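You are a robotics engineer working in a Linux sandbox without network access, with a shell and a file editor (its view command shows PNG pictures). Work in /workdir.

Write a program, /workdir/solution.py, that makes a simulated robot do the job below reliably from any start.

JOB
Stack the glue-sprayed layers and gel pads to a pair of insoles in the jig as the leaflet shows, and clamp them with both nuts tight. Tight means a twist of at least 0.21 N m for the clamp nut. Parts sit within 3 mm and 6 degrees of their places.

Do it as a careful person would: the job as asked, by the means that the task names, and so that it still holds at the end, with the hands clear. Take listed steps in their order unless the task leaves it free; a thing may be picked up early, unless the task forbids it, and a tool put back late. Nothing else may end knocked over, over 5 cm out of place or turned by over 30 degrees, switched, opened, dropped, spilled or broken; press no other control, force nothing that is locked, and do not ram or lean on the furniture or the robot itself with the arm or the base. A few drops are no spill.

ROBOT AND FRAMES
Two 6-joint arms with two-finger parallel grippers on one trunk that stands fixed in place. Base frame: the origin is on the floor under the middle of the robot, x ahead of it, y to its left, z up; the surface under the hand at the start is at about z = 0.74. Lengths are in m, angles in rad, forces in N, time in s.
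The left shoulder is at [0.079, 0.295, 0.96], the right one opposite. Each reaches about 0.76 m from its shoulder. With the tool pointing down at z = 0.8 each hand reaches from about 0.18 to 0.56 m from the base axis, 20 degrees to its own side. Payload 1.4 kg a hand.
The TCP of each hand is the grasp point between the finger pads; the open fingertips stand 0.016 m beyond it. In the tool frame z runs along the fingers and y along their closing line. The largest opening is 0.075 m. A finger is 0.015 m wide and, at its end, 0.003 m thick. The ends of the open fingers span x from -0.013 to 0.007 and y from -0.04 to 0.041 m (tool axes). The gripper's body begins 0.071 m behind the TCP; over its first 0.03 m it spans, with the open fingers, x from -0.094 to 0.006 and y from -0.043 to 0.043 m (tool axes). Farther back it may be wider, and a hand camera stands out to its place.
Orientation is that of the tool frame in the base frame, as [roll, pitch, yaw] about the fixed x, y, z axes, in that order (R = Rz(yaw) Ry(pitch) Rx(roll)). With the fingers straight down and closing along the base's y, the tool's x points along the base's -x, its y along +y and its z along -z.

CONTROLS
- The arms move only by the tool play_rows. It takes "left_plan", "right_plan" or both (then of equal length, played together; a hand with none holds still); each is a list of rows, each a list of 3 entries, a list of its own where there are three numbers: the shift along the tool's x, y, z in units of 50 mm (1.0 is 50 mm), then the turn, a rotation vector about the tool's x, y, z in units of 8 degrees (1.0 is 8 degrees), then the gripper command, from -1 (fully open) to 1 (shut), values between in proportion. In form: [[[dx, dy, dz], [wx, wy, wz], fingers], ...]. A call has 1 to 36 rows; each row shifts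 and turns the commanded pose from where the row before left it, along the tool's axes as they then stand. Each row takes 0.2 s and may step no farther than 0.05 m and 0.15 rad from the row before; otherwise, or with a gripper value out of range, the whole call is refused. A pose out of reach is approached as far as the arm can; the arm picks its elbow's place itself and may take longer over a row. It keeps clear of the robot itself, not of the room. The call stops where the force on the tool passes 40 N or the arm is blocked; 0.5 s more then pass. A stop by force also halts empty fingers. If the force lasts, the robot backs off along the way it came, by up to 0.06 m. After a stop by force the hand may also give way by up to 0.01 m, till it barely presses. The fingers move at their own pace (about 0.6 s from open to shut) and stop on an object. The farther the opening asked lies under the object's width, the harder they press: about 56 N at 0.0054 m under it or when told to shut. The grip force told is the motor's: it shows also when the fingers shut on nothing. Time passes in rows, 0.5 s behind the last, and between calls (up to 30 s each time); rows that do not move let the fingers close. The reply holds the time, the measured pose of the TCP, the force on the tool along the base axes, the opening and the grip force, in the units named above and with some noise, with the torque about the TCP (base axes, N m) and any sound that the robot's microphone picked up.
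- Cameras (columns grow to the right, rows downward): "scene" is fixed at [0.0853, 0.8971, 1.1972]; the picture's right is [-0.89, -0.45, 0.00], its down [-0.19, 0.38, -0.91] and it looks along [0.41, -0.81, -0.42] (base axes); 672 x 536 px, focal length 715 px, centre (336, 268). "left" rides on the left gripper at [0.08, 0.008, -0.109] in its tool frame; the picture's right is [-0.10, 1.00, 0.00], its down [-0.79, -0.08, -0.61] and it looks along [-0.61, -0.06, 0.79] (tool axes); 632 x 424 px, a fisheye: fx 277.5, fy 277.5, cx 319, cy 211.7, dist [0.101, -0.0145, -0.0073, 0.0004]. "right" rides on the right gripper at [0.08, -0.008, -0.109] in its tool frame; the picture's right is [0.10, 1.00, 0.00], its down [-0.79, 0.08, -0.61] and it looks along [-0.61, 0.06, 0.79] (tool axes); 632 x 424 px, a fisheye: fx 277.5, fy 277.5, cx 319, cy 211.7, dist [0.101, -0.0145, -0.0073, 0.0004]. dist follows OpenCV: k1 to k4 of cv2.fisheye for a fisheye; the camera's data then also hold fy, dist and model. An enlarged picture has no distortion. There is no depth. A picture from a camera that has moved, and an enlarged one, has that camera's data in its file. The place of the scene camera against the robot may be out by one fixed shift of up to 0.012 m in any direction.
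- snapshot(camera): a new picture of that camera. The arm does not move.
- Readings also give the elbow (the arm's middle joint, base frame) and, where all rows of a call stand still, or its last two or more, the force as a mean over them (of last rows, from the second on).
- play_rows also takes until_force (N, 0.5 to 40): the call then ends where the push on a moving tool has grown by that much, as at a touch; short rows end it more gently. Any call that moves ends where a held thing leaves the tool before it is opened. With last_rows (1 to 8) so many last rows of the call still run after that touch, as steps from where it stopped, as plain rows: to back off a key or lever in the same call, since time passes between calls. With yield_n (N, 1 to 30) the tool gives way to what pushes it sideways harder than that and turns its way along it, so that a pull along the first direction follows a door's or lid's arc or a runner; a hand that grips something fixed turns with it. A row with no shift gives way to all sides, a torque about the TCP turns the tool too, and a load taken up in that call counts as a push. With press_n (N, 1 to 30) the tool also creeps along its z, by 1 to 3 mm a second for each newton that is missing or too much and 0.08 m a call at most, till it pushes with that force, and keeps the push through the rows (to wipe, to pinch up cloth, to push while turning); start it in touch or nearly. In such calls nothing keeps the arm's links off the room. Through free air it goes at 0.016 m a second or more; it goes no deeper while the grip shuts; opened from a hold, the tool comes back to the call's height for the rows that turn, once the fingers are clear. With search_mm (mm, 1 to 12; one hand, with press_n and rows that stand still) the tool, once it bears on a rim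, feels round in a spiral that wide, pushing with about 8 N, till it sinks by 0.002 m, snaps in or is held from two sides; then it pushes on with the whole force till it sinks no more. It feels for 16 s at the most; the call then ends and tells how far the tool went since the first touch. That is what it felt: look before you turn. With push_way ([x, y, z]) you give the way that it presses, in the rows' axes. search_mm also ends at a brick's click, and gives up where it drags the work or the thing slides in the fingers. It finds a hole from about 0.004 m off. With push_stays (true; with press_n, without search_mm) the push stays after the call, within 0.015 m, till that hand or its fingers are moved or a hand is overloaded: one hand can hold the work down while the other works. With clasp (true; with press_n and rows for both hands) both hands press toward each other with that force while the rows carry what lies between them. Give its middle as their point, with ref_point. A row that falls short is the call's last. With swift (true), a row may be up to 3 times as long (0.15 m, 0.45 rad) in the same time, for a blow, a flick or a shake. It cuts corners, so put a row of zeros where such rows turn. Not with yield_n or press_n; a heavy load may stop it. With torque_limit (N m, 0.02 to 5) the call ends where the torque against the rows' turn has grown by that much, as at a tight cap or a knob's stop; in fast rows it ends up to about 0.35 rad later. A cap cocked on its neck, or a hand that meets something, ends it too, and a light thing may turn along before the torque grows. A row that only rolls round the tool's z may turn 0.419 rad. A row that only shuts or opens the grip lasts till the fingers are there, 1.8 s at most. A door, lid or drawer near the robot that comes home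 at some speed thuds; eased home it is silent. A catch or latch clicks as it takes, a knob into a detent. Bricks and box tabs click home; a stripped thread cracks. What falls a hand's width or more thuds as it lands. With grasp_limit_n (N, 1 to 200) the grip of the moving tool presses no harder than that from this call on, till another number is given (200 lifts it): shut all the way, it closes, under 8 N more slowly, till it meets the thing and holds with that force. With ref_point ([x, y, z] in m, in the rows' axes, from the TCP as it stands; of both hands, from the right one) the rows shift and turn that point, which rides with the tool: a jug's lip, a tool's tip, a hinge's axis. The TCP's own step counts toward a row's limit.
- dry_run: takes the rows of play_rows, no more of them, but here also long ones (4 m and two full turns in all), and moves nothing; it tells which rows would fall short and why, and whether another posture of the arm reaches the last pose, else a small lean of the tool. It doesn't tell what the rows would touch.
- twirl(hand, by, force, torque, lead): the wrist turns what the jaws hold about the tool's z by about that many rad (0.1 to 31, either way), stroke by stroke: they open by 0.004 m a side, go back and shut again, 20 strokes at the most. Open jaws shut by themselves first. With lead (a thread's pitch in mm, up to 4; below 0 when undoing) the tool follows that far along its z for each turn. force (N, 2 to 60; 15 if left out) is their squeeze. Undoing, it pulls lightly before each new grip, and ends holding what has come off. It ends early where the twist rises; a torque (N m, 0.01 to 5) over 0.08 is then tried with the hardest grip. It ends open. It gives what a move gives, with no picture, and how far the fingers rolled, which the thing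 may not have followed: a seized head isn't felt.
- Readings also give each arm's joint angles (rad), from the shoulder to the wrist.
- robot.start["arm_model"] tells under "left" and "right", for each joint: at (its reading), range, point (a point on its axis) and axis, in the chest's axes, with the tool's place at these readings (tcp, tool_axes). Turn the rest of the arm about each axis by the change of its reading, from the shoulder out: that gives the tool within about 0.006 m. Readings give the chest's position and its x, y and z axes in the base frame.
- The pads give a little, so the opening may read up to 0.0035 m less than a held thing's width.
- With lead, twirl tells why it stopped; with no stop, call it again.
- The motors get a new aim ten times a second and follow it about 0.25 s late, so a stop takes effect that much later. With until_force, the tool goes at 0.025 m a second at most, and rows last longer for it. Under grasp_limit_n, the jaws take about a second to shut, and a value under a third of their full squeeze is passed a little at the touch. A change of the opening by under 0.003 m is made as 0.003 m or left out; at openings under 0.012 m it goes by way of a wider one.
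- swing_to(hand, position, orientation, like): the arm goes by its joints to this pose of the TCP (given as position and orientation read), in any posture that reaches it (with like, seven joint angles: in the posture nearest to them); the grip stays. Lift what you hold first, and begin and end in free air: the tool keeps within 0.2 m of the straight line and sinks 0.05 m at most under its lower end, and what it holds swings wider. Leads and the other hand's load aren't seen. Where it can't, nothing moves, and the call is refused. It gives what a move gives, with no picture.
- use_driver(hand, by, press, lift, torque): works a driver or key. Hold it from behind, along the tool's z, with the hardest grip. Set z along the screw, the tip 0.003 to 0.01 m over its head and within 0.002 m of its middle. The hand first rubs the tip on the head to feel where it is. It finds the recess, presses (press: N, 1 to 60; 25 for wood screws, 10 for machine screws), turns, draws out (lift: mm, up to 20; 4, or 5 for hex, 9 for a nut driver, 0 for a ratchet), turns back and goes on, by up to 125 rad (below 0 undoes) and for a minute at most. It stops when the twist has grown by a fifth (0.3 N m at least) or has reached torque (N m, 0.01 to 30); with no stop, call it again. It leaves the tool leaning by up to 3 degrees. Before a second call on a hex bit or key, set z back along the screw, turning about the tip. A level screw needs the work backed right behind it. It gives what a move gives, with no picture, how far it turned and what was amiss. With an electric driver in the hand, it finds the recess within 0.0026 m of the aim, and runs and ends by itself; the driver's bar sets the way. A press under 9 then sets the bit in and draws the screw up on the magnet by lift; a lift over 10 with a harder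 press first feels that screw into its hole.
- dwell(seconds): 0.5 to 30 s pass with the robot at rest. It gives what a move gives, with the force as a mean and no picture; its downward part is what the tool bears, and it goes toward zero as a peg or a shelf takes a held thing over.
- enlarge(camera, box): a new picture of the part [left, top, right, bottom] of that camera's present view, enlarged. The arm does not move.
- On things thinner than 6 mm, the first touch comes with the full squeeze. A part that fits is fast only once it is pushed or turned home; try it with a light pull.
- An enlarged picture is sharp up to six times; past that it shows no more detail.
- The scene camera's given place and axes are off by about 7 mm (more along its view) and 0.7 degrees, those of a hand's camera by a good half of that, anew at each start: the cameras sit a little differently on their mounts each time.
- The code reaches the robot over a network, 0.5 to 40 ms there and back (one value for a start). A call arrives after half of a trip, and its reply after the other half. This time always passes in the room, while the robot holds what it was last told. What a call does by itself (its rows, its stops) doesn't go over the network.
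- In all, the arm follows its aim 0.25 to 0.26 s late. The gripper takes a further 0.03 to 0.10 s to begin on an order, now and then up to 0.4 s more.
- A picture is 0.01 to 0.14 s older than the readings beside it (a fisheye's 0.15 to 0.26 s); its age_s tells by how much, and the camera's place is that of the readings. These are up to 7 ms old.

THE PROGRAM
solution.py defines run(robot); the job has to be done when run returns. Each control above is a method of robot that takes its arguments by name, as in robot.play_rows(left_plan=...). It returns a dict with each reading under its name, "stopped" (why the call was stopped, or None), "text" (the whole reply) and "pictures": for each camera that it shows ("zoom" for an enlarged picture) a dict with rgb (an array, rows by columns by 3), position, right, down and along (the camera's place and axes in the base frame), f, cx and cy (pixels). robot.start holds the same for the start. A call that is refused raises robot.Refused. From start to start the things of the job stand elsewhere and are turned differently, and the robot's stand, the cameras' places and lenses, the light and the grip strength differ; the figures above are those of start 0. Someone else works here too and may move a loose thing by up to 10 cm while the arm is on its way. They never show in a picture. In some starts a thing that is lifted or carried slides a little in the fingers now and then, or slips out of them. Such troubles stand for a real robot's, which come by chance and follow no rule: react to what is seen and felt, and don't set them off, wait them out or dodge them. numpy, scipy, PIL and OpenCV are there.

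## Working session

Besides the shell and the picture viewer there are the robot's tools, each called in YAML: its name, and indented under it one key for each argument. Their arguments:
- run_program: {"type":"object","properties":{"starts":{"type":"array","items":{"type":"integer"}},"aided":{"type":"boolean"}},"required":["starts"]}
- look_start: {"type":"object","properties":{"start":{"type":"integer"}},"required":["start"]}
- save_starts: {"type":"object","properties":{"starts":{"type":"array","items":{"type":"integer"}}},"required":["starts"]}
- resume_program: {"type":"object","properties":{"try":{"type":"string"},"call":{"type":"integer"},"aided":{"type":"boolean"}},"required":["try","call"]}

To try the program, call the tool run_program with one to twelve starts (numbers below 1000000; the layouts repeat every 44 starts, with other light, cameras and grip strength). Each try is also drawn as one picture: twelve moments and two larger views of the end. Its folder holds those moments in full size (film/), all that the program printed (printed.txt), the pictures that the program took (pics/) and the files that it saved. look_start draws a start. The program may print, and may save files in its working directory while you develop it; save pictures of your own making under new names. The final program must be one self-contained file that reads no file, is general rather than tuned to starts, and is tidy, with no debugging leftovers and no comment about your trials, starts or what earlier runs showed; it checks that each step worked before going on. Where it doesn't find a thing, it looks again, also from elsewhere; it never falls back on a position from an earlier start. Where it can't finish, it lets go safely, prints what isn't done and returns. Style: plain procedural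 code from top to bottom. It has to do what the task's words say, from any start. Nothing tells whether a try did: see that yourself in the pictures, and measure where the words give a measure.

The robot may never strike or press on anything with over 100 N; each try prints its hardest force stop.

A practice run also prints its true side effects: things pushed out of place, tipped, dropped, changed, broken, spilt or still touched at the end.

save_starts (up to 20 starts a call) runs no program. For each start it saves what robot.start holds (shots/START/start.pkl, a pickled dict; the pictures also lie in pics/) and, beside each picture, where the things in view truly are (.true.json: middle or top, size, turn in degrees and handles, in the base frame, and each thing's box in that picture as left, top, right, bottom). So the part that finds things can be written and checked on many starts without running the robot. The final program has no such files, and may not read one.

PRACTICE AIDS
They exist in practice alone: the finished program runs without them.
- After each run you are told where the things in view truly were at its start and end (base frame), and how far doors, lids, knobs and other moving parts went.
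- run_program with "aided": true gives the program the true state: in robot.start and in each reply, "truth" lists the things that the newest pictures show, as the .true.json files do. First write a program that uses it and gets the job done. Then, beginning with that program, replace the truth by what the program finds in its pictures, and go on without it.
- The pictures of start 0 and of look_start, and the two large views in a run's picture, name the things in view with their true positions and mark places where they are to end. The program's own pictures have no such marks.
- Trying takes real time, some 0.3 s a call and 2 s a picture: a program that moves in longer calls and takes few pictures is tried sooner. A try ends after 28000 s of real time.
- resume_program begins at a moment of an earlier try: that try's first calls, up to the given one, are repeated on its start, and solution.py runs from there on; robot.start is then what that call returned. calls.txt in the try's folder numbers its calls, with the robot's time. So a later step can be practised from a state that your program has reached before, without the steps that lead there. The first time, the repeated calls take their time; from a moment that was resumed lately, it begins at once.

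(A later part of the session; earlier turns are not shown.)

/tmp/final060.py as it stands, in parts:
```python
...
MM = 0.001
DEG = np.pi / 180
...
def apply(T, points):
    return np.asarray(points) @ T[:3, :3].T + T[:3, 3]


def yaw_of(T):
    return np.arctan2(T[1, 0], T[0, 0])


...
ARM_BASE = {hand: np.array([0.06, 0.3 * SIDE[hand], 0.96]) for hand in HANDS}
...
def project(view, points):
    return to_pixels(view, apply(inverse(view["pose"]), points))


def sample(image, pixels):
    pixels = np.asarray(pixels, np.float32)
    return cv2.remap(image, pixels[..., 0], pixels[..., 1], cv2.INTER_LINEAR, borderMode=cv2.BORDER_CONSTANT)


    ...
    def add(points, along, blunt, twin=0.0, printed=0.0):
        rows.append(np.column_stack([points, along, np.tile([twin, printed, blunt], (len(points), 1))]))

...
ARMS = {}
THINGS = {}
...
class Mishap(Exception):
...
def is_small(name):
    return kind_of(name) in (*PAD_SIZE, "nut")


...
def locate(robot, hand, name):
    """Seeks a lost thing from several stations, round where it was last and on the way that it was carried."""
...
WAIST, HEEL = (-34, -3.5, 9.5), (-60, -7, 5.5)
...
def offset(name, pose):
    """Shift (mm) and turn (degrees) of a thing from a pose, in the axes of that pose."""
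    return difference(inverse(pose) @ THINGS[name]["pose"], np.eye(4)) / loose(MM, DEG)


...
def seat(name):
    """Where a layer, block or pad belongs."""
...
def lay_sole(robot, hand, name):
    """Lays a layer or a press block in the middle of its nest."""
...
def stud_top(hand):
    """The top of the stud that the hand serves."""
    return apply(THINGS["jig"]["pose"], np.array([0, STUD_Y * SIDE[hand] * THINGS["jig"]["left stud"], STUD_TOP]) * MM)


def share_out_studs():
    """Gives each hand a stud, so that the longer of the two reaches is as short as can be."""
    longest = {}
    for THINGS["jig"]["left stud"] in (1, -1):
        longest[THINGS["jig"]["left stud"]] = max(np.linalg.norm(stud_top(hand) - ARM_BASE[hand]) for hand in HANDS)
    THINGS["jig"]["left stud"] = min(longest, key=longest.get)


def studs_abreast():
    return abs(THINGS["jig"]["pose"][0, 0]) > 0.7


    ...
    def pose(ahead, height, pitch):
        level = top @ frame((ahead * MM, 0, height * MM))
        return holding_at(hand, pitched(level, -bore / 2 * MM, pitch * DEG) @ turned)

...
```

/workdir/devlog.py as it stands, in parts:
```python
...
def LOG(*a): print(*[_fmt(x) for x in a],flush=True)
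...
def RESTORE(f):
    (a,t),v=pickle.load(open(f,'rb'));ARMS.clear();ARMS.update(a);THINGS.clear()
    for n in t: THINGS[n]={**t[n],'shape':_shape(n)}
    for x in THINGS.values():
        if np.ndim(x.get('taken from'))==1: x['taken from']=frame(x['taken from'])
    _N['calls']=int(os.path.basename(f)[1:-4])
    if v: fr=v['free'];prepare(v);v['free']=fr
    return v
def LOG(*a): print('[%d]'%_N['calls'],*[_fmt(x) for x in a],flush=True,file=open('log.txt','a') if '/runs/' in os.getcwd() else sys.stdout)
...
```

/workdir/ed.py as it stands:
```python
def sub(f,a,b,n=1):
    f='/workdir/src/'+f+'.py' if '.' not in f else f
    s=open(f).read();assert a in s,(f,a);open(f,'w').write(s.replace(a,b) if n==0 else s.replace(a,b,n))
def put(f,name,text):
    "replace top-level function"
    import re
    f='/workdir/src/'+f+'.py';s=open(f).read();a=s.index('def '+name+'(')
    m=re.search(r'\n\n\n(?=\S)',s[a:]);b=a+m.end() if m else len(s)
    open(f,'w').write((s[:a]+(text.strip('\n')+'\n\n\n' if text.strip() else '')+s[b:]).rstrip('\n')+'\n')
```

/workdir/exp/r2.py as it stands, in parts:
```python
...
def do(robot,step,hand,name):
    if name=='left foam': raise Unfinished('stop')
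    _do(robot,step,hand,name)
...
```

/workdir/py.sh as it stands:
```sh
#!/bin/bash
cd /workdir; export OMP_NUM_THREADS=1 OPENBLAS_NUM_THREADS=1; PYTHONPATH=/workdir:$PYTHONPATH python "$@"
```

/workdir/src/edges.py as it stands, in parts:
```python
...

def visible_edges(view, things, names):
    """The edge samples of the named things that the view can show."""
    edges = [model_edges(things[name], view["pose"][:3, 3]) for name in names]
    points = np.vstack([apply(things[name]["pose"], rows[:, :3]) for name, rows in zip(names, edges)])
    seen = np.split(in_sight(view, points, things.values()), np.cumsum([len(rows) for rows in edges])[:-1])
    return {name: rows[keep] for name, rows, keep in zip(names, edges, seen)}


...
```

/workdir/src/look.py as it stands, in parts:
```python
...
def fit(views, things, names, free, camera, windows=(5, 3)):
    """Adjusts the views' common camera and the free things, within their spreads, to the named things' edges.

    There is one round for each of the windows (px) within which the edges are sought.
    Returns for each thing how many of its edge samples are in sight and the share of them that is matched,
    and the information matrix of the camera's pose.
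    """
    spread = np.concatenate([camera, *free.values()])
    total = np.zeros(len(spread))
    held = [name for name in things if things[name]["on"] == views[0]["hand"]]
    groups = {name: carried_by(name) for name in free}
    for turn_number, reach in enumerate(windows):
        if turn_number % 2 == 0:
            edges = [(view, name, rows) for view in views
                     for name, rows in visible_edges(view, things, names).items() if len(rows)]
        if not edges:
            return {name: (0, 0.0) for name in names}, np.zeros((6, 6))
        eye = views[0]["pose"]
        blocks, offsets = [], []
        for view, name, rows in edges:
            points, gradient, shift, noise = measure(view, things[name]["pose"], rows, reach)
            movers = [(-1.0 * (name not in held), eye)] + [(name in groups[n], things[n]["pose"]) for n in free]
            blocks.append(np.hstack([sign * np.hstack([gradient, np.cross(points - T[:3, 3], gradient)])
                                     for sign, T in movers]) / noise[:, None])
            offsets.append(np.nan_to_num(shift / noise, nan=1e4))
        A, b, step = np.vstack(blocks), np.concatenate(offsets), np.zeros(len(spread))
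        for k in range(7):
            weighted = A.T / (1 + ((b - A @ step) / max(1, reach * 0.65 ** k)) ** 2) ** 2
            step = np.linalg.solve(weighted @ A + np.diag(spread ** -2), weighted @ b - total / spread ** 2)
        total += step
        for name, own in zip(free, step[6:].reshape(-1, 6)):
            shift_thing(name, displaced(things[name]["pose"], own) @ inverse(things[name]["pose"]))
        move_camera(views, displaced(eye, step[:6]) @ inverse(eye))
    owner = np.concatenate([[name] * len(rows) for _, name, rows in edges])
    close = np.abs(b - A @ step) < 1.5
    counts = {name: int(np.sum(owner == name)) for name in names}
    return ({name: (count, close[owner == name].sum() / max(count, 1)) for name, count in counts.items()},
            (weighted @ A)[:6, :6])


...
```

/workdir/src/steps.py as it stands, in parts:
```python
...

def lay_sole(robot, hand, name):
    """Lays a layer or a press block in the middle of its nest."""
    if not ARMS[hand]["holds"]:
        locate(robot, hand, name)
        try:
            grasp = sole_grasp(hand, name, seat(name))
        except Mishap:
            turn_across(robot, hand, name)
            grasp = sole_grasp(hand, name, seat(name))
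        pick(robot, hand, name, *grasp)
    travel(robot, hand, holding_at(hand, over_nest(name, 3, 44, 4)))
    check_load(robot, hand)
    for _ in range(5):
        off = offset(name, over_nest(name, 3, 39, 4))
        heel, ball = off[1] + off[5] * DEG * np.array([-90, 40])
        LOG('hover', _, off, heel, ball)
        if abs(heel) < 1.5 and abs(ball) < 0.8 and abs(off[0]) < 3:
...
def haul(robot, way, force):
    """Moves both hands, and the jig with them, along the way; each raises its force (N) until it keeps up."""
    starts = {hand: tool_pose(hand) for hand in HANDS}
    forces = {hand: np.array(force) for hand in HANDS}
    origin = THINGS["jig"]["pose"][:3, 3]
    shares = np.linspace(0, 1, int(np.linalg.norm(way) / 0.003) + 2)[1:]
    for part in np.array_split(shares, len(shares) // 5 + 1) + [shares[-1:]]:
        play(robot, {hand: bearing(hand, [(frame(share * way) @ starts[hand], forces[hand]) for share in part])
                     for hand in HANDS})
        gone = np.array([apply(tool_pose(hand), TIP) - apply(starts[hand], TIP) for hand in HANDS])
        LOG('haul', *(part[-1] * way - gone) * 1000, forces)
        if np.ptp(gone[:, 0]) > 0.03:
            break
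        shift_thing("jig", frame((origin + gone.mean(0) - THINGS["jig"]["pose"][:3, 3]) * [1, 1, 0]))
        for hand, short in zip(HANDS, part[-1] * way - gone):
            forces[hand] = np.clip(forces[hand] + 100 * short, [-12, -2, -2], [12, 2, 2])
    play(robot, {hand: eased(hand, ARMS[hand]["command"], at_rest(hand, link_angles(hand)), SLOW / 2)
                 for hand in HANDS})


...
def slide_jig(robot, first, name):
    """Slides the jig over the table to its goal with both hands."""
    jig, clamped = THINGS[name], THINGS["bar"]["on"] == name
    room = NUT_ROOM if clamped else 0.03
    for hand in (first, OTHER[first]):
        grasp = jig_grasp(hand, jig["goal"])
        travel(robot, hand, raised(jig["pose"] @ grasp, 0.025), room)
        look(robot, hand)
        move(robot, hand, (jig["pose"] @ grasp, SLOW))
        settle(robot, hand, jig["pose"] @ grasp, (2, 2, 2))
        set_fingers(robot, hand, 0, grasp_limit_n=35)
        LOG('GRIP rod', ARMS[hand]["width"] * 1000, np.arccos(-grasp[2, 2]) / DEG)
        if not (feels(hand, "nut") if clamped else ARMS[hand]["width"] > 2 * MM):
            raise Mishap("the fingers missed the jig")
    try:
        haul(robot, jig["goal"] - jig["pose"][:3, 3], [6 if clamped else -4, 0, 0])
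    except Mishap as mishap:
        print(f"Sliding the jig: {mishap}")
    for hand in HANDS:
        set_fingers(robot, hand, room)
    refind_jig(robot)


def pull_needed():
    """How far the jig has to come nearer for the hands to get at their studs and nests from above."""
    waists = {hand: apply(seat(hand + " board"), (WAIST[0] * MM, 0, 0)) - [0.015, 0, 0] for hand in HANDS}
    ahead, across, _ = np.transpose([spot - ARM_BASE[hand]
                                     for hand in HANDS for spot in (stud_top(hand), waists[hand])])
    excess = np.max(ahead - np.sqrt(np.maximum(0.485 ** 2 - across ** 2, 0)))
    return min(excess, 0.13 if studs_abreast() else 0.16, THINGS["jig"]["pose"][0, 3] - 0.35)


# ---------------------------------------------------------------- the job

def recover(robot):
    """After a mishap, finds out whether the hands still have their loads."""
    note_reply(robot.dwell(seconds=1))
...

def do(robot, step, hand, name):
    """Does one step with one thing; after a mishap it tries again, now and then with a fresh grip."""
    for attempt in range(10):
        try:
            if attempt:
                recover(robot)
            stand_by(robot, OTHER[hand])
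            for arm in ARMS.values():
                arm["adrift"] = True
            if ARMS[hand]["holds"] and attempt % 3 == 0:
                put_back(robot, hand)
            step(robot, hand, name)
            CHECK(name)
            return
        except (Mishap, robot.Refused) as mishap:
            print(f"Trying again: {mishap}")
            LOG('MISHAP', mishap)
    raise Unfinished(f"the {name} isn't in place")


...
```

```bash
cd /workdir; cat src/survey.py src/move.py; cat ed.py build.py final.py exp/r.py; ls runs | tail -20
```

```text
# ---------------------------------------------------------------- the survey

FAST, EASY, SLOW = 0.04, 0.02, 0.008
STEADY, ROUGH = loose(1.0 * MM, 0.003), loose(2.0 * MM, 0.008)


def tool_at(position, heading=0.0, tilt=0.0):
    return frame(position, pointing(heading, tilt))


def add_tray(side):
    """Enters a tray with its parts, in the middle of the region where it is sought."""
    sign, tray = SIDE[side], side + " tray"
    THINGS[tray] = {"shape": tray_shape(sign), "pose": flat(0.59, 0.31 * sign, TABLE), "on": None}
    for kind in THICK:
        THINGS[f"{side} {kind}"] = {"shape": part_shape(kind, sign), "on": tray,
                                    "pose": THINGS[tray]["pose"] @ tray_place(kind, sign)}


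def find_tray(view, side):
    """Finds a tray in a view whose camera is only roughly known, and levels the camera by it."""
    tray, reported = side + " tray", view["pose"]
    for _ in range(4):
        add_tray(side)
        names, view["pose"] = carried_by(tray), reported
        for spread, tries in (([0.17, 0.15, 0.01, 0.04, 0.04, 0.12], 9000),
                              ([0.02, 0.02, 0.02, 0.07, 0.07, 0.06], 1500)):
            pivot = THINGS[tray]["pose"] @ frame((-0.07, 0, 0))
            shift_thing(tray, search([view], THINGS, names, pivot, spread, tries)[0])
        found = THINGS[tray]["pose"]
        level = displaced(reported, np.r_[0, 0, 0, np.cross(found[:3, 2], (0, 0, 1))]) @ inverse(reported) @ found
        motion = flat(*level[:2, 3], TABLE, yaw_of(level)) @ inverse(found)
        shift_thing(tray, motion)
        view["pose"] = motion @ view["pose"]
        seen = fit([view], THINGS, names, {}, loose(0.02, 0.1), (8, 5, 3, 3))[0]
        LOG('tray', side, seen)
        if sum(count > 15 and share > 0.75 for count, share in seen.values()) >= 5:
            return True
    return False


def find_jig(view, middle):
    """Finds the jig near the middle, whichever way round it stands."""
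    THINGS["jig"] = {"shape": jig_shape(), "on": None}
    best = (0, flat(*middle, TABLE))
    for attempt, quarter in enumerate((0, 2, 1, 3, 0, 2, 1, 3)):
        THINGS["jig"]["pose"] = flat(*middle, TABLE, quarter * np.pi / 2)
        for spread, tries in (([0.06, 0.04, 0, 0, 0, 0.15], 1500), ([0.008, 0.008, 0, 0, 0, 0.04], 300)):
            shift_thing("jig", search([view], THINGS, ["jig"], THINGS["jig"]["pose"], spread, tries)[0])
        count, share = fit([view], THINGS, ["jig"], {"jig": lying(0.01, 0.1)}, STEADY / 100)[0]["jig"]
        LOG('jig', quarter, count, share)
        if count > 100 and share > best[0]:
            best = (share, THINGS["jig"]["pose"])
        if best[0] > (0.85 if attempt < 3 else 0.75):
            break
    THINGS["jig"]["pose"] = best[1]
    return best[0] > 0.65


def in_reach(hand, pose):
    """The nearest pose in reach: drawn toward the middle of the arm's range or off the trunk, or else also tilted."""
    outward = (pose[:3, 3] - ARM_BASE[hand]) * [1, 1, 0]
    inward, axis = unit(outward) * np.sign(0.33 - np.linalg.norm(outward)), np.cross(unit(outward), (0, 0, 1))
    for tilt in np.arange(0, 40, 10) * DEG:
        for way in np.arange(0, 0.3, 0.01):
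            for shift in (way * inward, (min(way, 0.04), 0, 0)):
                near = displaced(pose, np.r_[shift, tilt * axis])
                if joints_for(hand, near, 0.07) is not None:
                    return near
    raise Mishap(f"the {hand} hand can't get near {np.round(pose[:3, 3], 3)}")


def in_view(seen):
    return sum(count for count, _ in seen.values())


def matched(seen):
    """The share of all edge samples in sight that a fit has matched."""
    counts, shares = np.transpose([(1, 0), *seen.values()])
    return counts @ shares / counts.sum()


def find_camera(view, names, spread):
    """Finds the camera's true pose from things whose places are known."""
    for share in (1, 0.3):
        motion = search([view], THINGS, names, frame(view["pose"][:3, 3]), spread * share, int(2500 * share))[0]
        move_camera([view], inverse(motion))
    seen = fit([view], THINGS, names, {}, spread, (8, 5, 3, 3))[0]
    LOG('camera', view["hand"], matched(seen), difference(view["pose"], tool_pose(view["hand"]) @ camera_mount(view["hand"])) * 1000)
    return in_view(seen) > 200 and matched(seen) > 0.6


def survey_pose(hand, x, y, z, heading, tilt):
    place = apply(THINGS[hand + " tray"]["pose"], (x, y * SIDE[hand], z))
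    return in_reach(hand, tool_at(place, heading * SIDE[hand] * DEG, tilt * DEG))


def seek_jig(robot, hand):
    """Finds the jig beside the hand's tray, if need be from further stations; returns the view that shows it."""
    tray = hand + " tray"
    for place in (None, (-0.15, -0.12, 0.18, -40, 25), (-0.07, -0.17, 0.17, -50, 10)):
        if place:
            move(robot, hand, (survey_pose(hand, *place), FAST))
        view = take_view(robot, hand)
        find_camera(view, carried_by(tray), loose(0.012, 0.04))
        if find_jig(view, THINGS[tray]["pose"][:2, 3] - (0.026, 0.311 * SIDE[hand])):
            return view
    raise Unfinished("the jig isn't found")


def survey(robot):
    """Finds the trays and the jig, and calibrates both arms and their cameras against them."""
    reply = robot.dwell(seconds=1.5)
    for hand in HANDS:
        ARMS[hand] = new_arm(hand, reply, make_view(robot.snapshot(camera=hand)["pictures"][hand]))
    for hand in HANDS:
        for x, y in ((0.43, 0.29), (0.47, 0.2), (0.4, 0.38)):
            swing(robot, hand, solve_arm(hand, tool_at((x, y * SIDE[hand], 0.95), 0, 18 * DEG)))
            view = take_view(robot, hand, margin=14)
            if find_tray(view, hand):
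                break
        else:
            raise Unfinished(f"the {hand} tray isn't found")
        learn_arm(view)
    move_hands(robot, {hand: [(survey_pose(hand, -0.11, -0.16, 0.15, -30, 20), FAST)] for hand in HANDS})
    jig = None
    for hand in HANDS:
        learn_fingers(robot, hand)
        view = seek_jig(robot, hand)
        if jig is not None:
            motion = jig @ inverse(THINGS["jig"]["pose"])
            shift_thing(hand + " tray", motion)
            shift_thing("jig", motion)
            view["pose"] = motion @ view["pose"]
            ARMS[hand]["sightings"] = [(angles, motion @ pose) for angles, pose in ARMS[hand]["sightings"]]
        jig = THINGS["jig"]["pose"]
        learn_arm(view)
        SHOW(view)
    for number, place in enumerate([(-0.06, -0.13, 0.11, -10, 30), (-0.08, 0.06, 0.13, -75, 10),
                                    (-0.1, -0.02, 0.13, 60, 0), (-0.18, -0.14, 0.14, 0, -5)]):
        for hand in HANDS:
            ARMS[hand]["opening"] = 0.035
        move_hands(robot, {hand: [(survey_pose(hand, *place), FAST)] for hand in HANDS})
        time.sleep(0.6)
        for hand in HANDS:
            if number == 0:
                learn_fingers(robot, hand)
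            view = take_view(robot, hand, wait=0)
            if find_camera(view, carried_by(hand + " tray") + ["jig"], loose(0.01, 0.03)):
                learn_arm(view)
            SHOW(view)
    LOG('errors', {hand: ARMS[hand]["errors"] * 1000 for hand in HANDS})


def follow(view, base):
    """Seeks the jig or a tray, with all that is on it, where the view doesn't show it in its place."""
    names, was = carried_by(base), THINGS[base]["pose"]
    for extent, tries in (([0.015, 0.015, 0, 0, 0, 0.08], 1000), ([0.11, 0.11, 0, 0, 0, 0.4], 15000)):
        for spread in ((extent, tries), ([0.006, 0.006, 0, 0, 0, 0.04], 300)):
            shift_thing(base, search([view], THINGS, names, THINGS[base]["pose"], *spread)[0])
        seen = fit([view], THINGS, names, {base: lying(0.005, 0.05)}, STEADY)[0]
        LOG('FOLLOW', base, in_view(seen), matched(seen), offset(base, was))
        if in_view(seen) > 150 and matched(seen) > 0.7 and seen[base][1] > 0.6:
            if np.linalg.norm(difference(THINGS[base]["pose"], was) / loose(0.01, 0.1)) > 1:
                raise Mishap(f"the {base} has moved")
            return
        shift_thing(base, was @ inverse(THINGS[base]["pose"]))


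def look(robot, hand, free=None, zoom=None):
    """Takes a picture (with zoom, also an enlarged one round that point) and fits the camera and the free things."""
    ARMS[hand]["rest"] = np.eye(4)
    view, free = take_view(robot, hand), free or {}
    before = tool_pose(hand)  # DEV
    known = [name for name in THINGS if np.linalg.norm((THINGS[name]["pose"] - tool_pose(hand))[:2, 3]) < 0.4
             and THINGS[name]["on"] not in HANDS and name not in free]
    expected = view["pose"]
    seen = fit([view], THINGS, known, {}, ROUGH, (7, 4))[0]
    if matched(seen) < 0.55:
        move_camera([view], expected @ inverse(view["pose"]))
        if not find_camera(view, known, 2 * ROUGH):
            move_camera([view], expected @ inverse(view["pose"]))
        seen = fit([view], THINGS, known, {}, ROUGH / 3, (4,))[0]
    for base in ("jig", hand + " tray"):
        group = {name: seen[name] for name in carried_by(base) if name in seen}
        if in_view(group) > 150 and matched(group) < 0.45 and base in seen and seen[base][1] < 0.55:
            follow(view, base)
            seen = fit([view], THINGS, known, {}, ROUGH / 3, (4,))[0]
    known = [name for name in known if seen[name][1] > 0.4]
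    free = {**({"jig": lying(0.5 * MM, 0.003)} if "jig" in known else {}), **free}
    names = list(dict.fromkeys(known + list(free))) or ["jig"]
    view["seen"] = fit([view], THINGS, names, free, ROUGH / 2, (7, 4, 3))[0]
    trust_view(view)
    LOG('look', hand, difference(tool_pose(hand), before) * 1000, view["seen"], 'ODD', {n: s for n, s in seen.items() if n not in known})
    SHOW(view)
    if zoom is not None:
        wide, view = view, take_view(robot, hand, zoom, wait=0)
        view["seen"] = fit([view, wide], THINGS, names, free, ROUGH / 2, (8, 5, 3))[0]
        trust_view(view)
        LOG('look zoom', hand, difference(tool_pose(hand), before) * 1000, view["seen"])
        SHOW(view)
    return view


# ---------------------------------------------------------------- getting about

def radial(hand, place):
    """The heading from the arm's base to the place."""
    return np.arctan2(*(place - ARM_BASE[hand])[1::-1])


def heading_of(tool):
    return np.arctan2(-tool[0, 1], tool[1, 1])


def aloft(hand, pose):
    """The pose, raised to the height at which the hand and its load clear all on the table."""
    return in_reach(hand, raised(pose, max(0, TABLE + 0.086 - apply(pose, TIP)[2])))


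def rise(robot, hand):
    """Lifts the hand clear of the work; a command that may have drifted from its record is first set anew."""
    if ARMS[hand]["adrift"]:
        try:
            swing(robot, hand, at_rest(hand, link_angles(hand)))
        except robot.Refused:
            move(robot, hand, (aloft(hand, tool_pose(hand)), EASY))
            move(robot, hand, (aloft(hand, frame((0.02, 0.05 * SIDE[hand], 0)) @ tool_pose(hand)), EASY))
            swing(robot, hand, at_rest(hand, link_angles(hand)))
    if apply(tool_pose(hand), TIP)[2] < TABLE + 0.08:
        move(robot, hand, (aloft(hand, tool_pose(hand)), EASY))


def travel(robot, hand, goal, opening=None):
    """Goes up, across and down to the goal; a new opening is taken once the fingers are clear."""
    rise(robot, hand)
    if opening is not None:
        ARMS[hand]["opening"] = opening
    move(robot, hand, (aloft(hand, goal), FAST), (goal, EASY))


def stand_by(robot, hand):
    """Takes the hand back over its tray, out of the other's way."""
    goal = survey_pose(hand, -0.15, 0, 0.13, 0, 10)
    if np.linalg.norm((goal - tool_pose(hand))[:3, 3]) > 0.03:
        travel(robot, hand, goal)


def miss(hand, goal):
    """How far (mm) the fingertips are from their goal: ahead, along the closing line and upward."""
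    return (apply(tool_pose(hand), TIP) - apply(goal, TIP)) @ turn((0, 0, heading_of(goal))) / MM


def settle(robot, hand, goal, tolerance):
    """Nudges the fingertips until they are within about the tolerance (mm) of the goal."""
    for k in range(7):
        if np.all(np.abs(miss(hand, goal)) < np.multiply(tolerance, 1 + 0.1 * k)):
            break
        nudge(robot, hand, goal)
    LOG('settled', k, miss(hand, goal))
def sub(f,a,b,n=1):
    f='/workdir/src/'+f+'.py' if '.' not in f else f
    s=open(f).read();assert a in s,(f,a);open(f,'w').write(s.replace(a,b) if n==0 else s.replace(a,b,n))
def put(f,name,text):
    "replace top-level function"
    import re
    f='/workdir/src/'+f+'.py';s=open(f).read();a=s.index('def '+name+'(')
    m=re.search(r'\n\n\n(?=\S)',s[a:]);b=a+m.end() if m else len(s)
    open(f,'w').write((s[:a]+(text.strip('\n')+'\n\n\n' if text.strip() else '')+s[b:]).rstrip('\n')+'\n')
import sys
src=''.join(open(f'/workdir/src/{f}.py').read() for f in open('/workdir/src/order.txt').read().split())
open('/workdir/solution.py','w').write(src+'\n\n'+open('/workdir/devlog.py').read()+''.join(open(f).read() for f in sys.argv[1:]))
compile(open('/workdir/solution.py').read(),'solution.py','exec')
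"strip LOG/SHOW/CHECK statements from the sources"
import ast,re,sys
src=''.join(open(f'/workdir/src/{f}.py').read() for f in open('/workdir/src/order.txt').read().split())
lines=src.split('\n');drop=set()
for node in ast.walk(ast.parse(src)):
    if isinstance(node,ast.Expr) and isinstance(node.value,ast.Call) and getattr(node.value.func,'id','') in('LOG','SHOW','CHECK'):
        drop|=set(range(node.lineno-1,node.end_lineno))
out='\n'.join(l for k,l in enumerate(lines) if k not in drop and not l.endswith('# DEV'))
compile(out,'solution.py','exec');open(sys.argv[1] if len(sys.argv)>1 else '/workdir/solution.py','w').write(out)
_run=run
def run(robot):
    _run(Counted(robot));CHECK('end')
058_start39
058_start40
058_start41
058_start42
058_start43
058_start54
058_start64
059_start66
060_start100
060_start101
060_start104
060_start105
060_start108
060_start111
060_start115
060_start121
060_start127
060_start129
060_start132
060_start138
```

```bash
cd /workdir; d=$(ls -d runs/060*105*); echo $d; ls $d $d/pics | head -80; cat $d/printed.txt | head -30; cat devlog.py | head -80
```

```text
runs/060_start105
runs/060_start105:
calls.txt
film
film.png
pics
printed.txt
solution.py

runs/060_start105/pics:
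000_left.json
000_left.png
000_right.json
000_right.png
000_scene.json
000_scene.png
002_left.json
002_left.png
003_right.json
003_right.png
005_left.json
005_left.png
008_right.json
008_right.png
010_zoom.json
010_zoom.png
011_left.json
011_left.png
013_zoom.json
013_zoom.png
014_right.json
014_right.png
017_zoom.json
017_zoom.png
018_left.json
018_left.png
019_zoom.json
019_zoom.png
020_right.json
020_right.png
023_left.json
023_left.png
024_right.json
024_right.png
027_left.json
027_left.png
028_right.json
028_right.png
031_left.json
031_left.png
032_right.json
032_right.png
037_left.json
037_left.png
040_left.json
040_left.png
041_zoom.json
041_zoom.png
044_left.json
044_left.png
045_zoom.json
045_zoom.png
050_right.json
050_right.png
053_right.json
053_right.png
054_zoom.json
054_zoom.png
057_right.json
057_right.png
058_zoom.json
058_zoom.png
061_right.json
061_right.png
068_right.json
068_right.png
073_right.json
073_right.png
078_right.json
078_right.png
081_right.json
Trying again: the right board doesn't lie flat in its nest
Trying again: the right board isn't where it was
Trying again: the right board isn't where it was
Trying again: the right board isn't where it was
Trying again: the right board isn't where it was
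Trying again: the right board isn't where it was
Trying again: the right board isn't where it was
Trying again: stopped in row 4 (right hand): the held thing left the tool; the commanded pose is now the measured one
Trying again: the right board isn't where it was
Trying again: the right board isn't where it was
Not done: the right board isn't in place
import pickle,os,sys
np.set_printoptions(precision=2,suppress=True,linewidth=190)
_T0=time.time()
def _fmt(a):
    if isinstance(a,list): return "("+" ".join(_fmt(x) for x in a)+")"
    if isinstance(a,np.ndarray) and a.ndim==1: return '['+' '.join('%.1f'%x if abs(x)<100 else '%.0f'%x for x in a)+']'
    if isinstance(a,dict): return ' '.join(f"{k.replace('left ','L').replace('right ','R')}:{_fmt(v)}" for k,v in a.items() if not (isinstance(v,tuple) and len(v)==2 and np.isscalar(v[0]) and v[0]==0))
    if isinstance(a,tuple): return '/'.join(_fmt(x) for x in a)
    if isinstance(a,(float,np.floating)): return '%.2f'%a
    return str(a)
def LOG(*a): print(*[_fmt(x) for x in a],flush=True)
_N={'calls':0,'clock':0}
def overlay(v,names=None,scale=1):
    m=cv2.resize((255*(v['rgb']/255)**0.75).astype('u1'),None,fx=scale,fy=scale,interpolation=cv2.INTER_CUBIC)
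    fr=cv2.resize(v['free'],None,fx=scale,fy=scale,interpolation=cv2.INTER_NEAREST);m[fr==0,2]=np.clip(m[fr==0,2].astype(int)+30,0,255)
    for n,rows in visible_edges(v,THINGS,names or list(THINGS)).items():
        for p in project(v,apply(THINGS[n]['pose'],rows[:,:3])):
            x,y=np.round((p+0.5)*scale-0.5).astype(int);k=1+(scale>1 or v['dist'] is None)
            m[y:y+k,x:x+k]=(0,255,0)
    return m
def _state():
    return ARMS,{n:{k:x for k,x in t.items() if k!='shape'} for n,t in THINGS.items()}
def SHOW(v):
    os.makedirs('st',exist_ok=True)
    pickle.dump((_state(),{k:x for k,x in v.items() if k not in('smooth','distances')}),open('st/v%03d.pkl'%_N['calls'],'wb'))
def CHECK(tag=''):
    os.makedirs('st',exist_ok=True)
    pickle.dump((_state(),None),open('st/c%03d.pkl'%_N['calls'],'wb'));LOG('=== checkpoint',tag,'clock',_N['clock'],'real %.0f cpu %.0f'%(time.time()-_T0,time.process_time()))
def _shape(n):
    if n=='jig': return jig_shape()
    if n=='bar': return bar_shape()
    if 'nut' in n: return nut_shape()
    s,k=n.split();return tray_shape(SIDE[s]) if k=='tray' else part_shape(k,SIDE[s])
def RESTORE(f):
    (a,t),v=pickle.load(open(f,'rb'));ARMS.clear();ARMS.update(a);THINGS.clear()
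    for n in t: THINGS[n]={**t[n],'shape':_shape(n)}
    for x in THINGS.values():
        if np.ndim(x.get('taken from'))==1: x['taken from']=frame(x['taken from'])
    _N['calls']=int(os.path.basename(f)[1:-4])
    if v: fr=v['free'];prepare(v);v['free']=fr
    return v
def LOG(*a): print('[%d]'%_N['calls'],*[_fmt(x) for x in a],flush=True,file=open('log.txt','a') if '/runs/' in os.getcwd() else sys.stdout)
class Counted:
    def __init__(s,r): s._r=r;s.start=r.start;s.Refused=r.Refused;s.spent={}
    def __getattr__(s,n):
        def f(**k):
            t=time.time();r=getattr(s._r,n)(**k);_N['calls']+=1;_N['clock']=r.get('clock',_N['clock'])
            a=s.spent.setdefault(n,[0,0]);a[0]+=1;a[1]+=time.time()-t
            odd=[l for l in r['text'].split('\n') if not l.startswith(('clock','left_','right_','chest','left joints','right joints')) and 'so far' not in l]
            if odd and n not in('snapshot','enlarge'): LOG('SAID',odd)
            if r.get('truth'): _N['truth']=r['truth']
            return r
        return f

def TRUTH(n):
    t=_N.get('truth')
    if not t: return
    if isinstance(t,dict): t=[x for v in t.values() for x in (v['things'] if isinstance(v,dict) else v)] if 'things' not in t else t['things']
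    c=[x for x in t if kind_of(n) in x['name']]
    if c:
        x=min(c,key=lambda x:np.linalg.norm(np.array(x['centre'])-middle_of(n)));LOG('   truth',n,str(x['centre']),x.get('tilt'))
def RESUME(robot,f):
    robot=Counted(robot);RESTORE('/workdir/runs/'+f);return robot
```

```bash
cd /workdir; ls runs/060_start105/pics/*right.png | tr '\n' ' ' | sed 's#runs/060_start105/pics/##g'; echo; cat mont.py; grep -n "grasp_limit" runs/060_start105/calls.txt | cut -c1-100 | head -20
```

```text
000_right.png 003_right.png 008_right.png 014_right.png 020_right.png 024_right.png 028_right.png 032_right.png 050_right.png 053_right.png 057_right.png 061_right.png 068_right.png 073_right.png 078_right.png 081_right.png 083_right.png 086_right.png 093_right.png 107_right.png 150_right.png 156_right.png 164_right.png 168_right.png 172_right.png 175_right.png 177_right.png 180_right.png 185_right.png 187_right.png 190_right.png 192_right.png 198_right.png 200_right.png 202_right.png 205_right.png 210_right.png 212_right.png 215_right.png 217_right.png 222_right.png 225_right.png 227_right.png 229_right.png 235_right.png 237_right.png 239_right.png 242_right.png 247_right.png 249_right.png 251_right.png 254_right.png 264_right.png 266_right.png 269_right.png 271_right.png 276_right.png 278_right.png 281_right.png 283_right.png 
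import sys
from PIL import Image
def mont(out,files,cols=2,scale=1.0):
    ims=[Image.open(f).convert('RGB') for f in files]
    ims=[m.resize((int(m.width*scale),int(m.height*scale)),Image.LANCZOS) for m in ims]
    w=max(m.width for m in ims);h=max(m.height for m in ims)
    M=Image.new('RGB',(w*cols,h*((len(ims)+cols-1)//cols)))
    for i,m in enumerate(ims): M.paste(m,((i%cols)*w,(i//cols)*h))
    M.save(out)
if __name__=='__main__':
    mont(sys.argv[1],sys.argv[4:],int(sys.argv[2]),float(sys.argv[3]))
```

```bash
cd /workdir; p=runs/060_start105/pics; python mont.py pics/a.png 2 1 $p/168_right.png $p/172_right.png $p/180_right.png $p/185_right.png
```

```text
(no output)
```

View /workdir/pics/a.png

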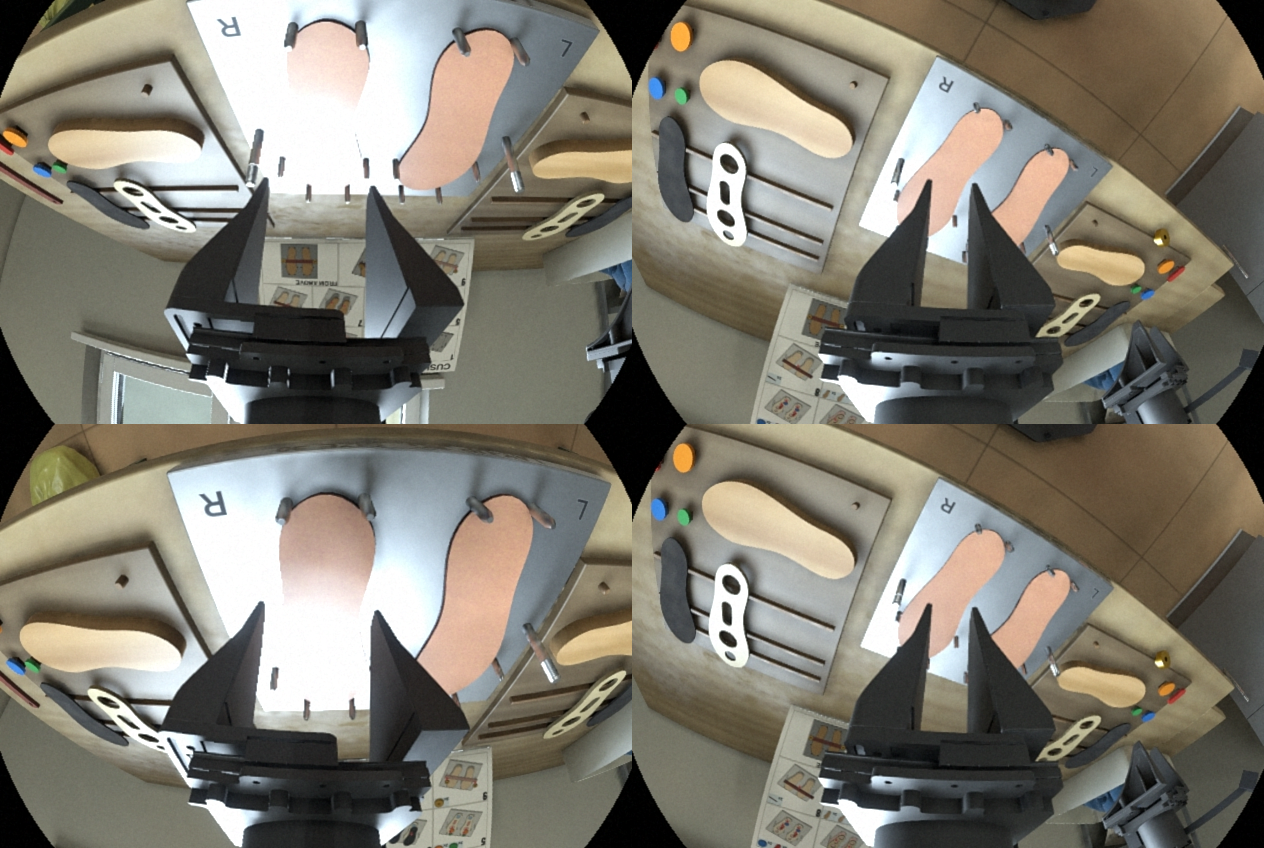

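```bash
cd /workdir; cat > /tmp/e.py <<'EOF'
from ed import *
sub('look','''    Returns for each thing how many of its edge samples are in sight and the share of them that is matched,
    and the information matrix of the camera's pose.
''','''    Returns for each thing how many of its edge samples are in sight and the share of them that is matched,
    and the information matrix of the camera's pose. Edges of large things that are lost in glare don't count.
''')
sub('look','''        blocks, offsets = [], []
''','''        blocks, offsets, glare = [], [], []
''')
sub('look','''            offsets.append(np.nan_to_num(shift / noise, nan=1e4))
''','''            offsets.append(np.nan_to_num(shift / noise, nan=1e4))
            glare.append(in_glare(view, points) & (not is_small(name)))
''')
sub('look','''    counts = {name: int(np.sum(owner == name)) for name in names}
''','''    telling = close | ~np.concatenate(glare)
    counts = {name: int(np.sum(telling[owner == name])) for name in names}
''')
sub('edges','''def visible_edges(''','''def in_glare(view, points):
    return sample(view["smooth"], project(view, points)[None])[0].min(1) > 240


def visible_edges(''')
sub('steps','''def lay_sole(robot, hand, name):
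    """Lays a layer or a press block in the middle of its nest."""
    if not ARMS[hand]["holds"]:
        locate(robot, hand, name)
''','''def lay_sole(robot, hand, name):
    """Lays a layer or a press block in the middle of its nest."""
    if not ARMS[hand]["holds"]:
        locate(robot, hand, name)
        LOG('FOUND', name, offset(name, seat(name)))
        if np.all(np.abs(offset(name, seat(name))) < (2, 2, 1, 1, 1, 2.5)):
            THINGS[name]["on"] = "jig"
            return
''')
sub('steps','''len(shares) // 5 + 1) + [shares[-1:]]:''','''len(shares) // 5 + 1):''')
sub('steps','''[6 if clamped else -4, 0, 0]''','''[7 if clamped else -5, 0, 0]''')
put('steps','pull_needed','''
def pull_needed():
    """How far the jig has to come nearer for the hands to get at their studs and nests from above.

    It isn't drawn so far in front of the trays that its feet would leave the table.
    """
    waists = {hand: apply(seat(hand + " board"), (WAIST[0] * MM, 0, 0)) - [0.015, 0, 0] for hand in HANDS}
    ahead, across, _ = np.transpose([spot - ARM_BASE[hand]
                                     for hand in HANDS for spot in (stud_top(hand), waists[hand])])
    excess = np.max(ahead - np.sqrt(np.maximum(0.485 ** 2 - across ** 2, 0)))
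    x, trays = THINGS["jig"]["pose"][0, 3], min(THINGS[hand + " tray"]["pose"][0, 3] for hand in HANDS)
    return min(excess, x - 0.34, min(0.13, x - trays + 0.155) if studs_abreast() else 0.16)
''')
sub('steps','''def do(robot, step, hand, name):''','''def do(robot, step, hand, name, attempts=10):''')
sub('steps','''    for attempt in range(10):
        try:
            if attempt:''','''    for attempt in range(attempts):
        try:
            if attempt:''')
EOF
PYTHONPATH=. python /tmp/e.py; cat mock.py; ls shots | tr '\n' ' '; python - <<'EOF'
import json,glob
for n in (0,16,20):
    f=glob.glob(f'/workdir/shots/{n}/pics/*scene*.true.json')+glob.glob(f'/workdir/shots/{n}/*scene*.true.json')
    d=json.load(open(f[0]))
    d=d['things'] if isinstance(d,dict) else d
    print(n,[(x['name'],x.get('centre') or x.get('middle') or x.get('top'),x.get('turn')) for x in d if any(k in x['name'] for k in('jig','tray','table','bench'))])
EOF
```

```text
import dev,sys
from dev import *
G=dev.__dict__
class R:
    class Refused(Exception): pass
    def dwell(s,**k): return {}
def play_(robot,commands,**o):
    for h,c in commands.items(): ARMS[h]['command']=c[-1];note_joints(h,c[-1])
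    return {h+k:[0,0,1] for h in HANDS for k in('_force','_moment')}
class Seen(dict):
    def __missing__(s,k): return (100,1.0)
def locate_(robot,hand,name):
    t=THINGS[name]
    if 'sought at' in t:
        p=t.pop('sought at');j=HOME[0]
        t['pose']=t['taken from'] if 'taken from' in t else {'bar':flat(j[0]-0.15,j[1],TABLE,np.pi/2),'left nut':flat(j[0]-0.17,j[1]+0.135,TABLE),'right nut':flat(j[0]-0.19,j[1]-0.02,TABLE)}[name]
N={'strokes':0}
def nut_height_(robot,hand,name):
    THINGS[name].update(on='jig',pose=flat(*stud_top(hand)[:2],TABLE+0.047));N[hand]=np.round(np.array(stroke_range(hand))/DEG);return 47
def stroke_(robot,hand,name,heading,tilt,careful): circle(robot,hand,name,heading,tilt,0.26);return False
msgs=[];tilts=[]
def LOG_(*a):
    if a[0] in('MISHAP','UNFINISHED'): msgs.append(str(a[1]))
    if a[0] in('short','GRIP rod'): N.setdefault('x',[]).append(round(float(a[-1]),3))
    if a[0]=='grasp': tilts.append('%s%s%d%s%s%s'%(a[1][0],a[1].split()[-1][:2],round(a[2]),'/%d'%round(a[3]) if round(a[3]) else '','H' if a[4]<-50 else '','(%d)'%a[5] if a[5]>a[2]+6 else ''))
def flush_(robot,hand,name):
    THINGS[name].update(on=name.split()[0]+' foam',pose=seat(name));touching(hand,name,middle_of(name)+[0.016,0,0]);return True
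G.update(swing=lambda r,h,q:ARMS[h].update(adrift=False),play=play_,lead=lambda hand,path,loads=None,swift=False:list(path),at_rest=lambda h,q:q,sag=lambda q:0*q,trail=lambda q:0*q,note_reply=lambda r:r,
  look=lambda *a,**k:{'seen':Seen()},check_load=lambda *a,**k:None,watch_bar=lambda *a:None,locate=locate_,is_flush=flush_,nut_height=nut_height_,feels=lambda *a:True,
  refind_jig=lambda *r:None,LOG=LOG_,CHECK=lambda *a:None,stroke=stroke_,survey=lambda r:None,print=lambda *a:None)
HOME=[0]
cases=[(x,y,a) for a in eval(sys.argv[1]) for x,y in eval(sys.argv[2])]
for x,y,a in cases:
    THINGS.clear();msgs.clear();tilts.clear();HOME[0]=(x,y);N.clear()
    for h in HANDS:
        q=solve_arm(h,tool_at((0.35,0.3*SIDE[h],0.9)))
        ARMS[h]={"joints": q, "command": q, "way": np.zeros(6), "adrift": False, "width": 0.075, "opening": 0.075,"errors": np.zeros(18), "rest": np.eye(4),"holds":None}
        add_tray(h);shift_thing(h+' tray',frame((x+0.04-0.59,y-0.006*SIDE[h],0)))
    THINGS['jig']={'shape':jig_shape(),'pose':flat(x,y,TABLE,a*DEG),'on':None}
    G['run'](R())
    print(x,y,a,'FAIL '+str(list(dict.fromkeys(msgs))[:3]) if msgs else 'ok',N.get('left'),N.get('right'),N.get('x'),' '.join(tilts) if len(sys.argv)>3 else '')
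0 1 10 11 12 13 14 15 16 17 18 19 2 20 21 22 23 24 25 26 27 28 29 3 30 31 32 33 4 5 6 7 8 9 0 [('lay-up jig', [0.545, 0.06, 0.772], None)]
16 [('lay-up jig', [0.576, 0.01, 0.772], None)]
20 [('lay-up jig', [0.465, -0.09, 0.772], None)]
```

```bash
cd /workdir; cat > /tmp/t.py <<'EOF'
from dev import *
import glob,os
rows=[]
seen=set()
for d in sorted(glob.glob('/workdir/runs/0[45]*_start*'),reverse=True):
    n=int(d.split('start')[1].split('_')[0])%44
    cs=sorted(glob.glob(d+'/st/c0*.pkl'))
    if not cs or n in seen: continue
    if int(os.path.basename(cs[0])[1:-4])>45: continue
    seen.add(n)
    RESTORE(cs[0])
    share_out_studs()
    j=THINGS['jig']['pose'];t=[THINGS[h+' tray']['pose'][0,3] for h in HANDS]
    waists = {hand: apply(seat(hand + " board"), (WAIST[0] * MM, 0, 0)) - [0.015, 0, 0] for hand in HANDS}
    ahead, across, _ = np.transpose([spot - ARM_BASE[hand] for hand in HANDS for spot in (stud_top(hand), waists[hand])])
    excess = np.max(ahead - np.sqrt(np.maximum(0.485 ** 2 - across ** 2, 0)))
    old=min(excess, 0.13 if studs_abreast() else 0.16, j[0, 3] - 0.35)
    rows.append((n,'%.3f %.3f %4d trays %.3f %.3f excess %.3f old %.3f new %.3f'%(j[0,3],j[1,3],yaw_of(j)/DEG,t[0]-j[0,3],t[1]-j[0,3],excess,old,pull_needed())))
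for r in sorted(rows): print(*r)
EOF
./py.sh /tmp/t.py
```

```text
0 0.558 0.061    1 trays 0.007 0.035 excess 0.090 old 0.090 new 0.090
1 0.598 0.010    0 trays 0.022 0.029 excess 0.100 old 0.100 new 0.100
2 0.583 0.003   -2 trays 0.056 0.009 excess 0.083 old 0.083 new 0.083
3 0.527 0.048   -3 trays 0.066 0.005 excess 0.042 old 0.042 new 0.042
4 0.537 0.009   -1 trays 0.050 0.007 excess 0.035 old 0.035 new 0.035
5 0.616 0.026    3 trays 0.015 0.026 excess 0.131 old 0.130 new 0.130
6 0.596 -0.089    1 trays 0.020 0.033 excess 0.142 old 0.130 new 0.130
7 0.593 0.012    0 trays 0.018 0.013 excess 0.096 old 0.096 new 0.096
8 0.529 0.065    0 trays 0.052 0.007 excess 0.059 old 0.059 new 0.059
9 0.584 0.007   -1 trays 0.043 0.018 excess 0.081 old 0.081 new 0.081
10 0.536 0.007   -1 trays 0.032 0.019 excess 0.034 old 0.034 new 0.034
11 0.547 0.069    2 trays 0.039 0.034 excess 0.086 old 0.086 new 0.086
12 0.590 -0.041    0 trays 0.030 0.006 excess 0.108 old 0.108 new 0.108
13 0.494 0.012    0 trays 0.025 0.010 excess -0.005 old -0.005 new -0.005
15 0.515 0.014    2 trays 0.026 0.040 excess 0.024 old 0.024 new 0.024
16 0.566 0.003  -96 trays 0.052 0.033 excess 0.221 old 0.160 new 0.160
17 0.658 -0.026    2 trays 0.025 0.041 excess 0.162 old 0.130 new 0.130
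18 0.659 -0.030    2 trays 0.007 0.040 excess 0.166 old 0.130 new 0.130
19 0.634 -0.057   -2 trays 0.046 0.015 excess 0.164 old 0.130 new 0.130
20 0.473 -0.088 -176 trays 0.037 0.053 excess 0.227 old 0.123 new 0.118
21 0.556 0.065    1 trays 0.020 0.033 excess 0.090 old 0.090 new 0.090
22 0.617 0.024    4 trays 0.008 0.041 excess 0.134 old 0.130 new 0.130
27 0.589 -0.089    0 trays 0.023 0.020 excess 0.138 old 0.130 new 0.130
33 0.637 -0.041    0 trays 0.053 0.027 excess 0.154 old 0.130 new 0.128
34 0.506 0.006    0 trays 0.035 0.024 excess 0.006 old 0.006 new 0.006
35 0.502 0.068    2 trays 0.015 0.037 excess 0.039 old 0.039 new 0.039
36 0.579 -0.046   -3 trays 0.042 0.009 excess 0.105 old 0.105 new 0.105
37 0.554 -0.085    1 trays 0.016 0.042 excess 0.096 old 0.096 new 0.096
38 0.627 -0.102   -2 trays 0.066 0.009 excess 0.190 old 0.130 new 0.130
39 0.613 -0.024    2 trays 0.012 0.021 excess 0.117 old 0.117 new 0.117
40 0.481 -0.091   -1 trays 0.024 0.021 excess 0.034 old 0.034 new 0.034
41 0.553 -0.034    3 trays 0.009 0.029 excess 0.061 old 0.061 new 0.061
42 0.589 0.009   -1 trays 0.053 0.016 excess 0.087 old 0.087 new 0.087
43 0.536 0.055   -2 trays 0.044 0.015 excess 0.058 old 0.058 new 0.058
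```

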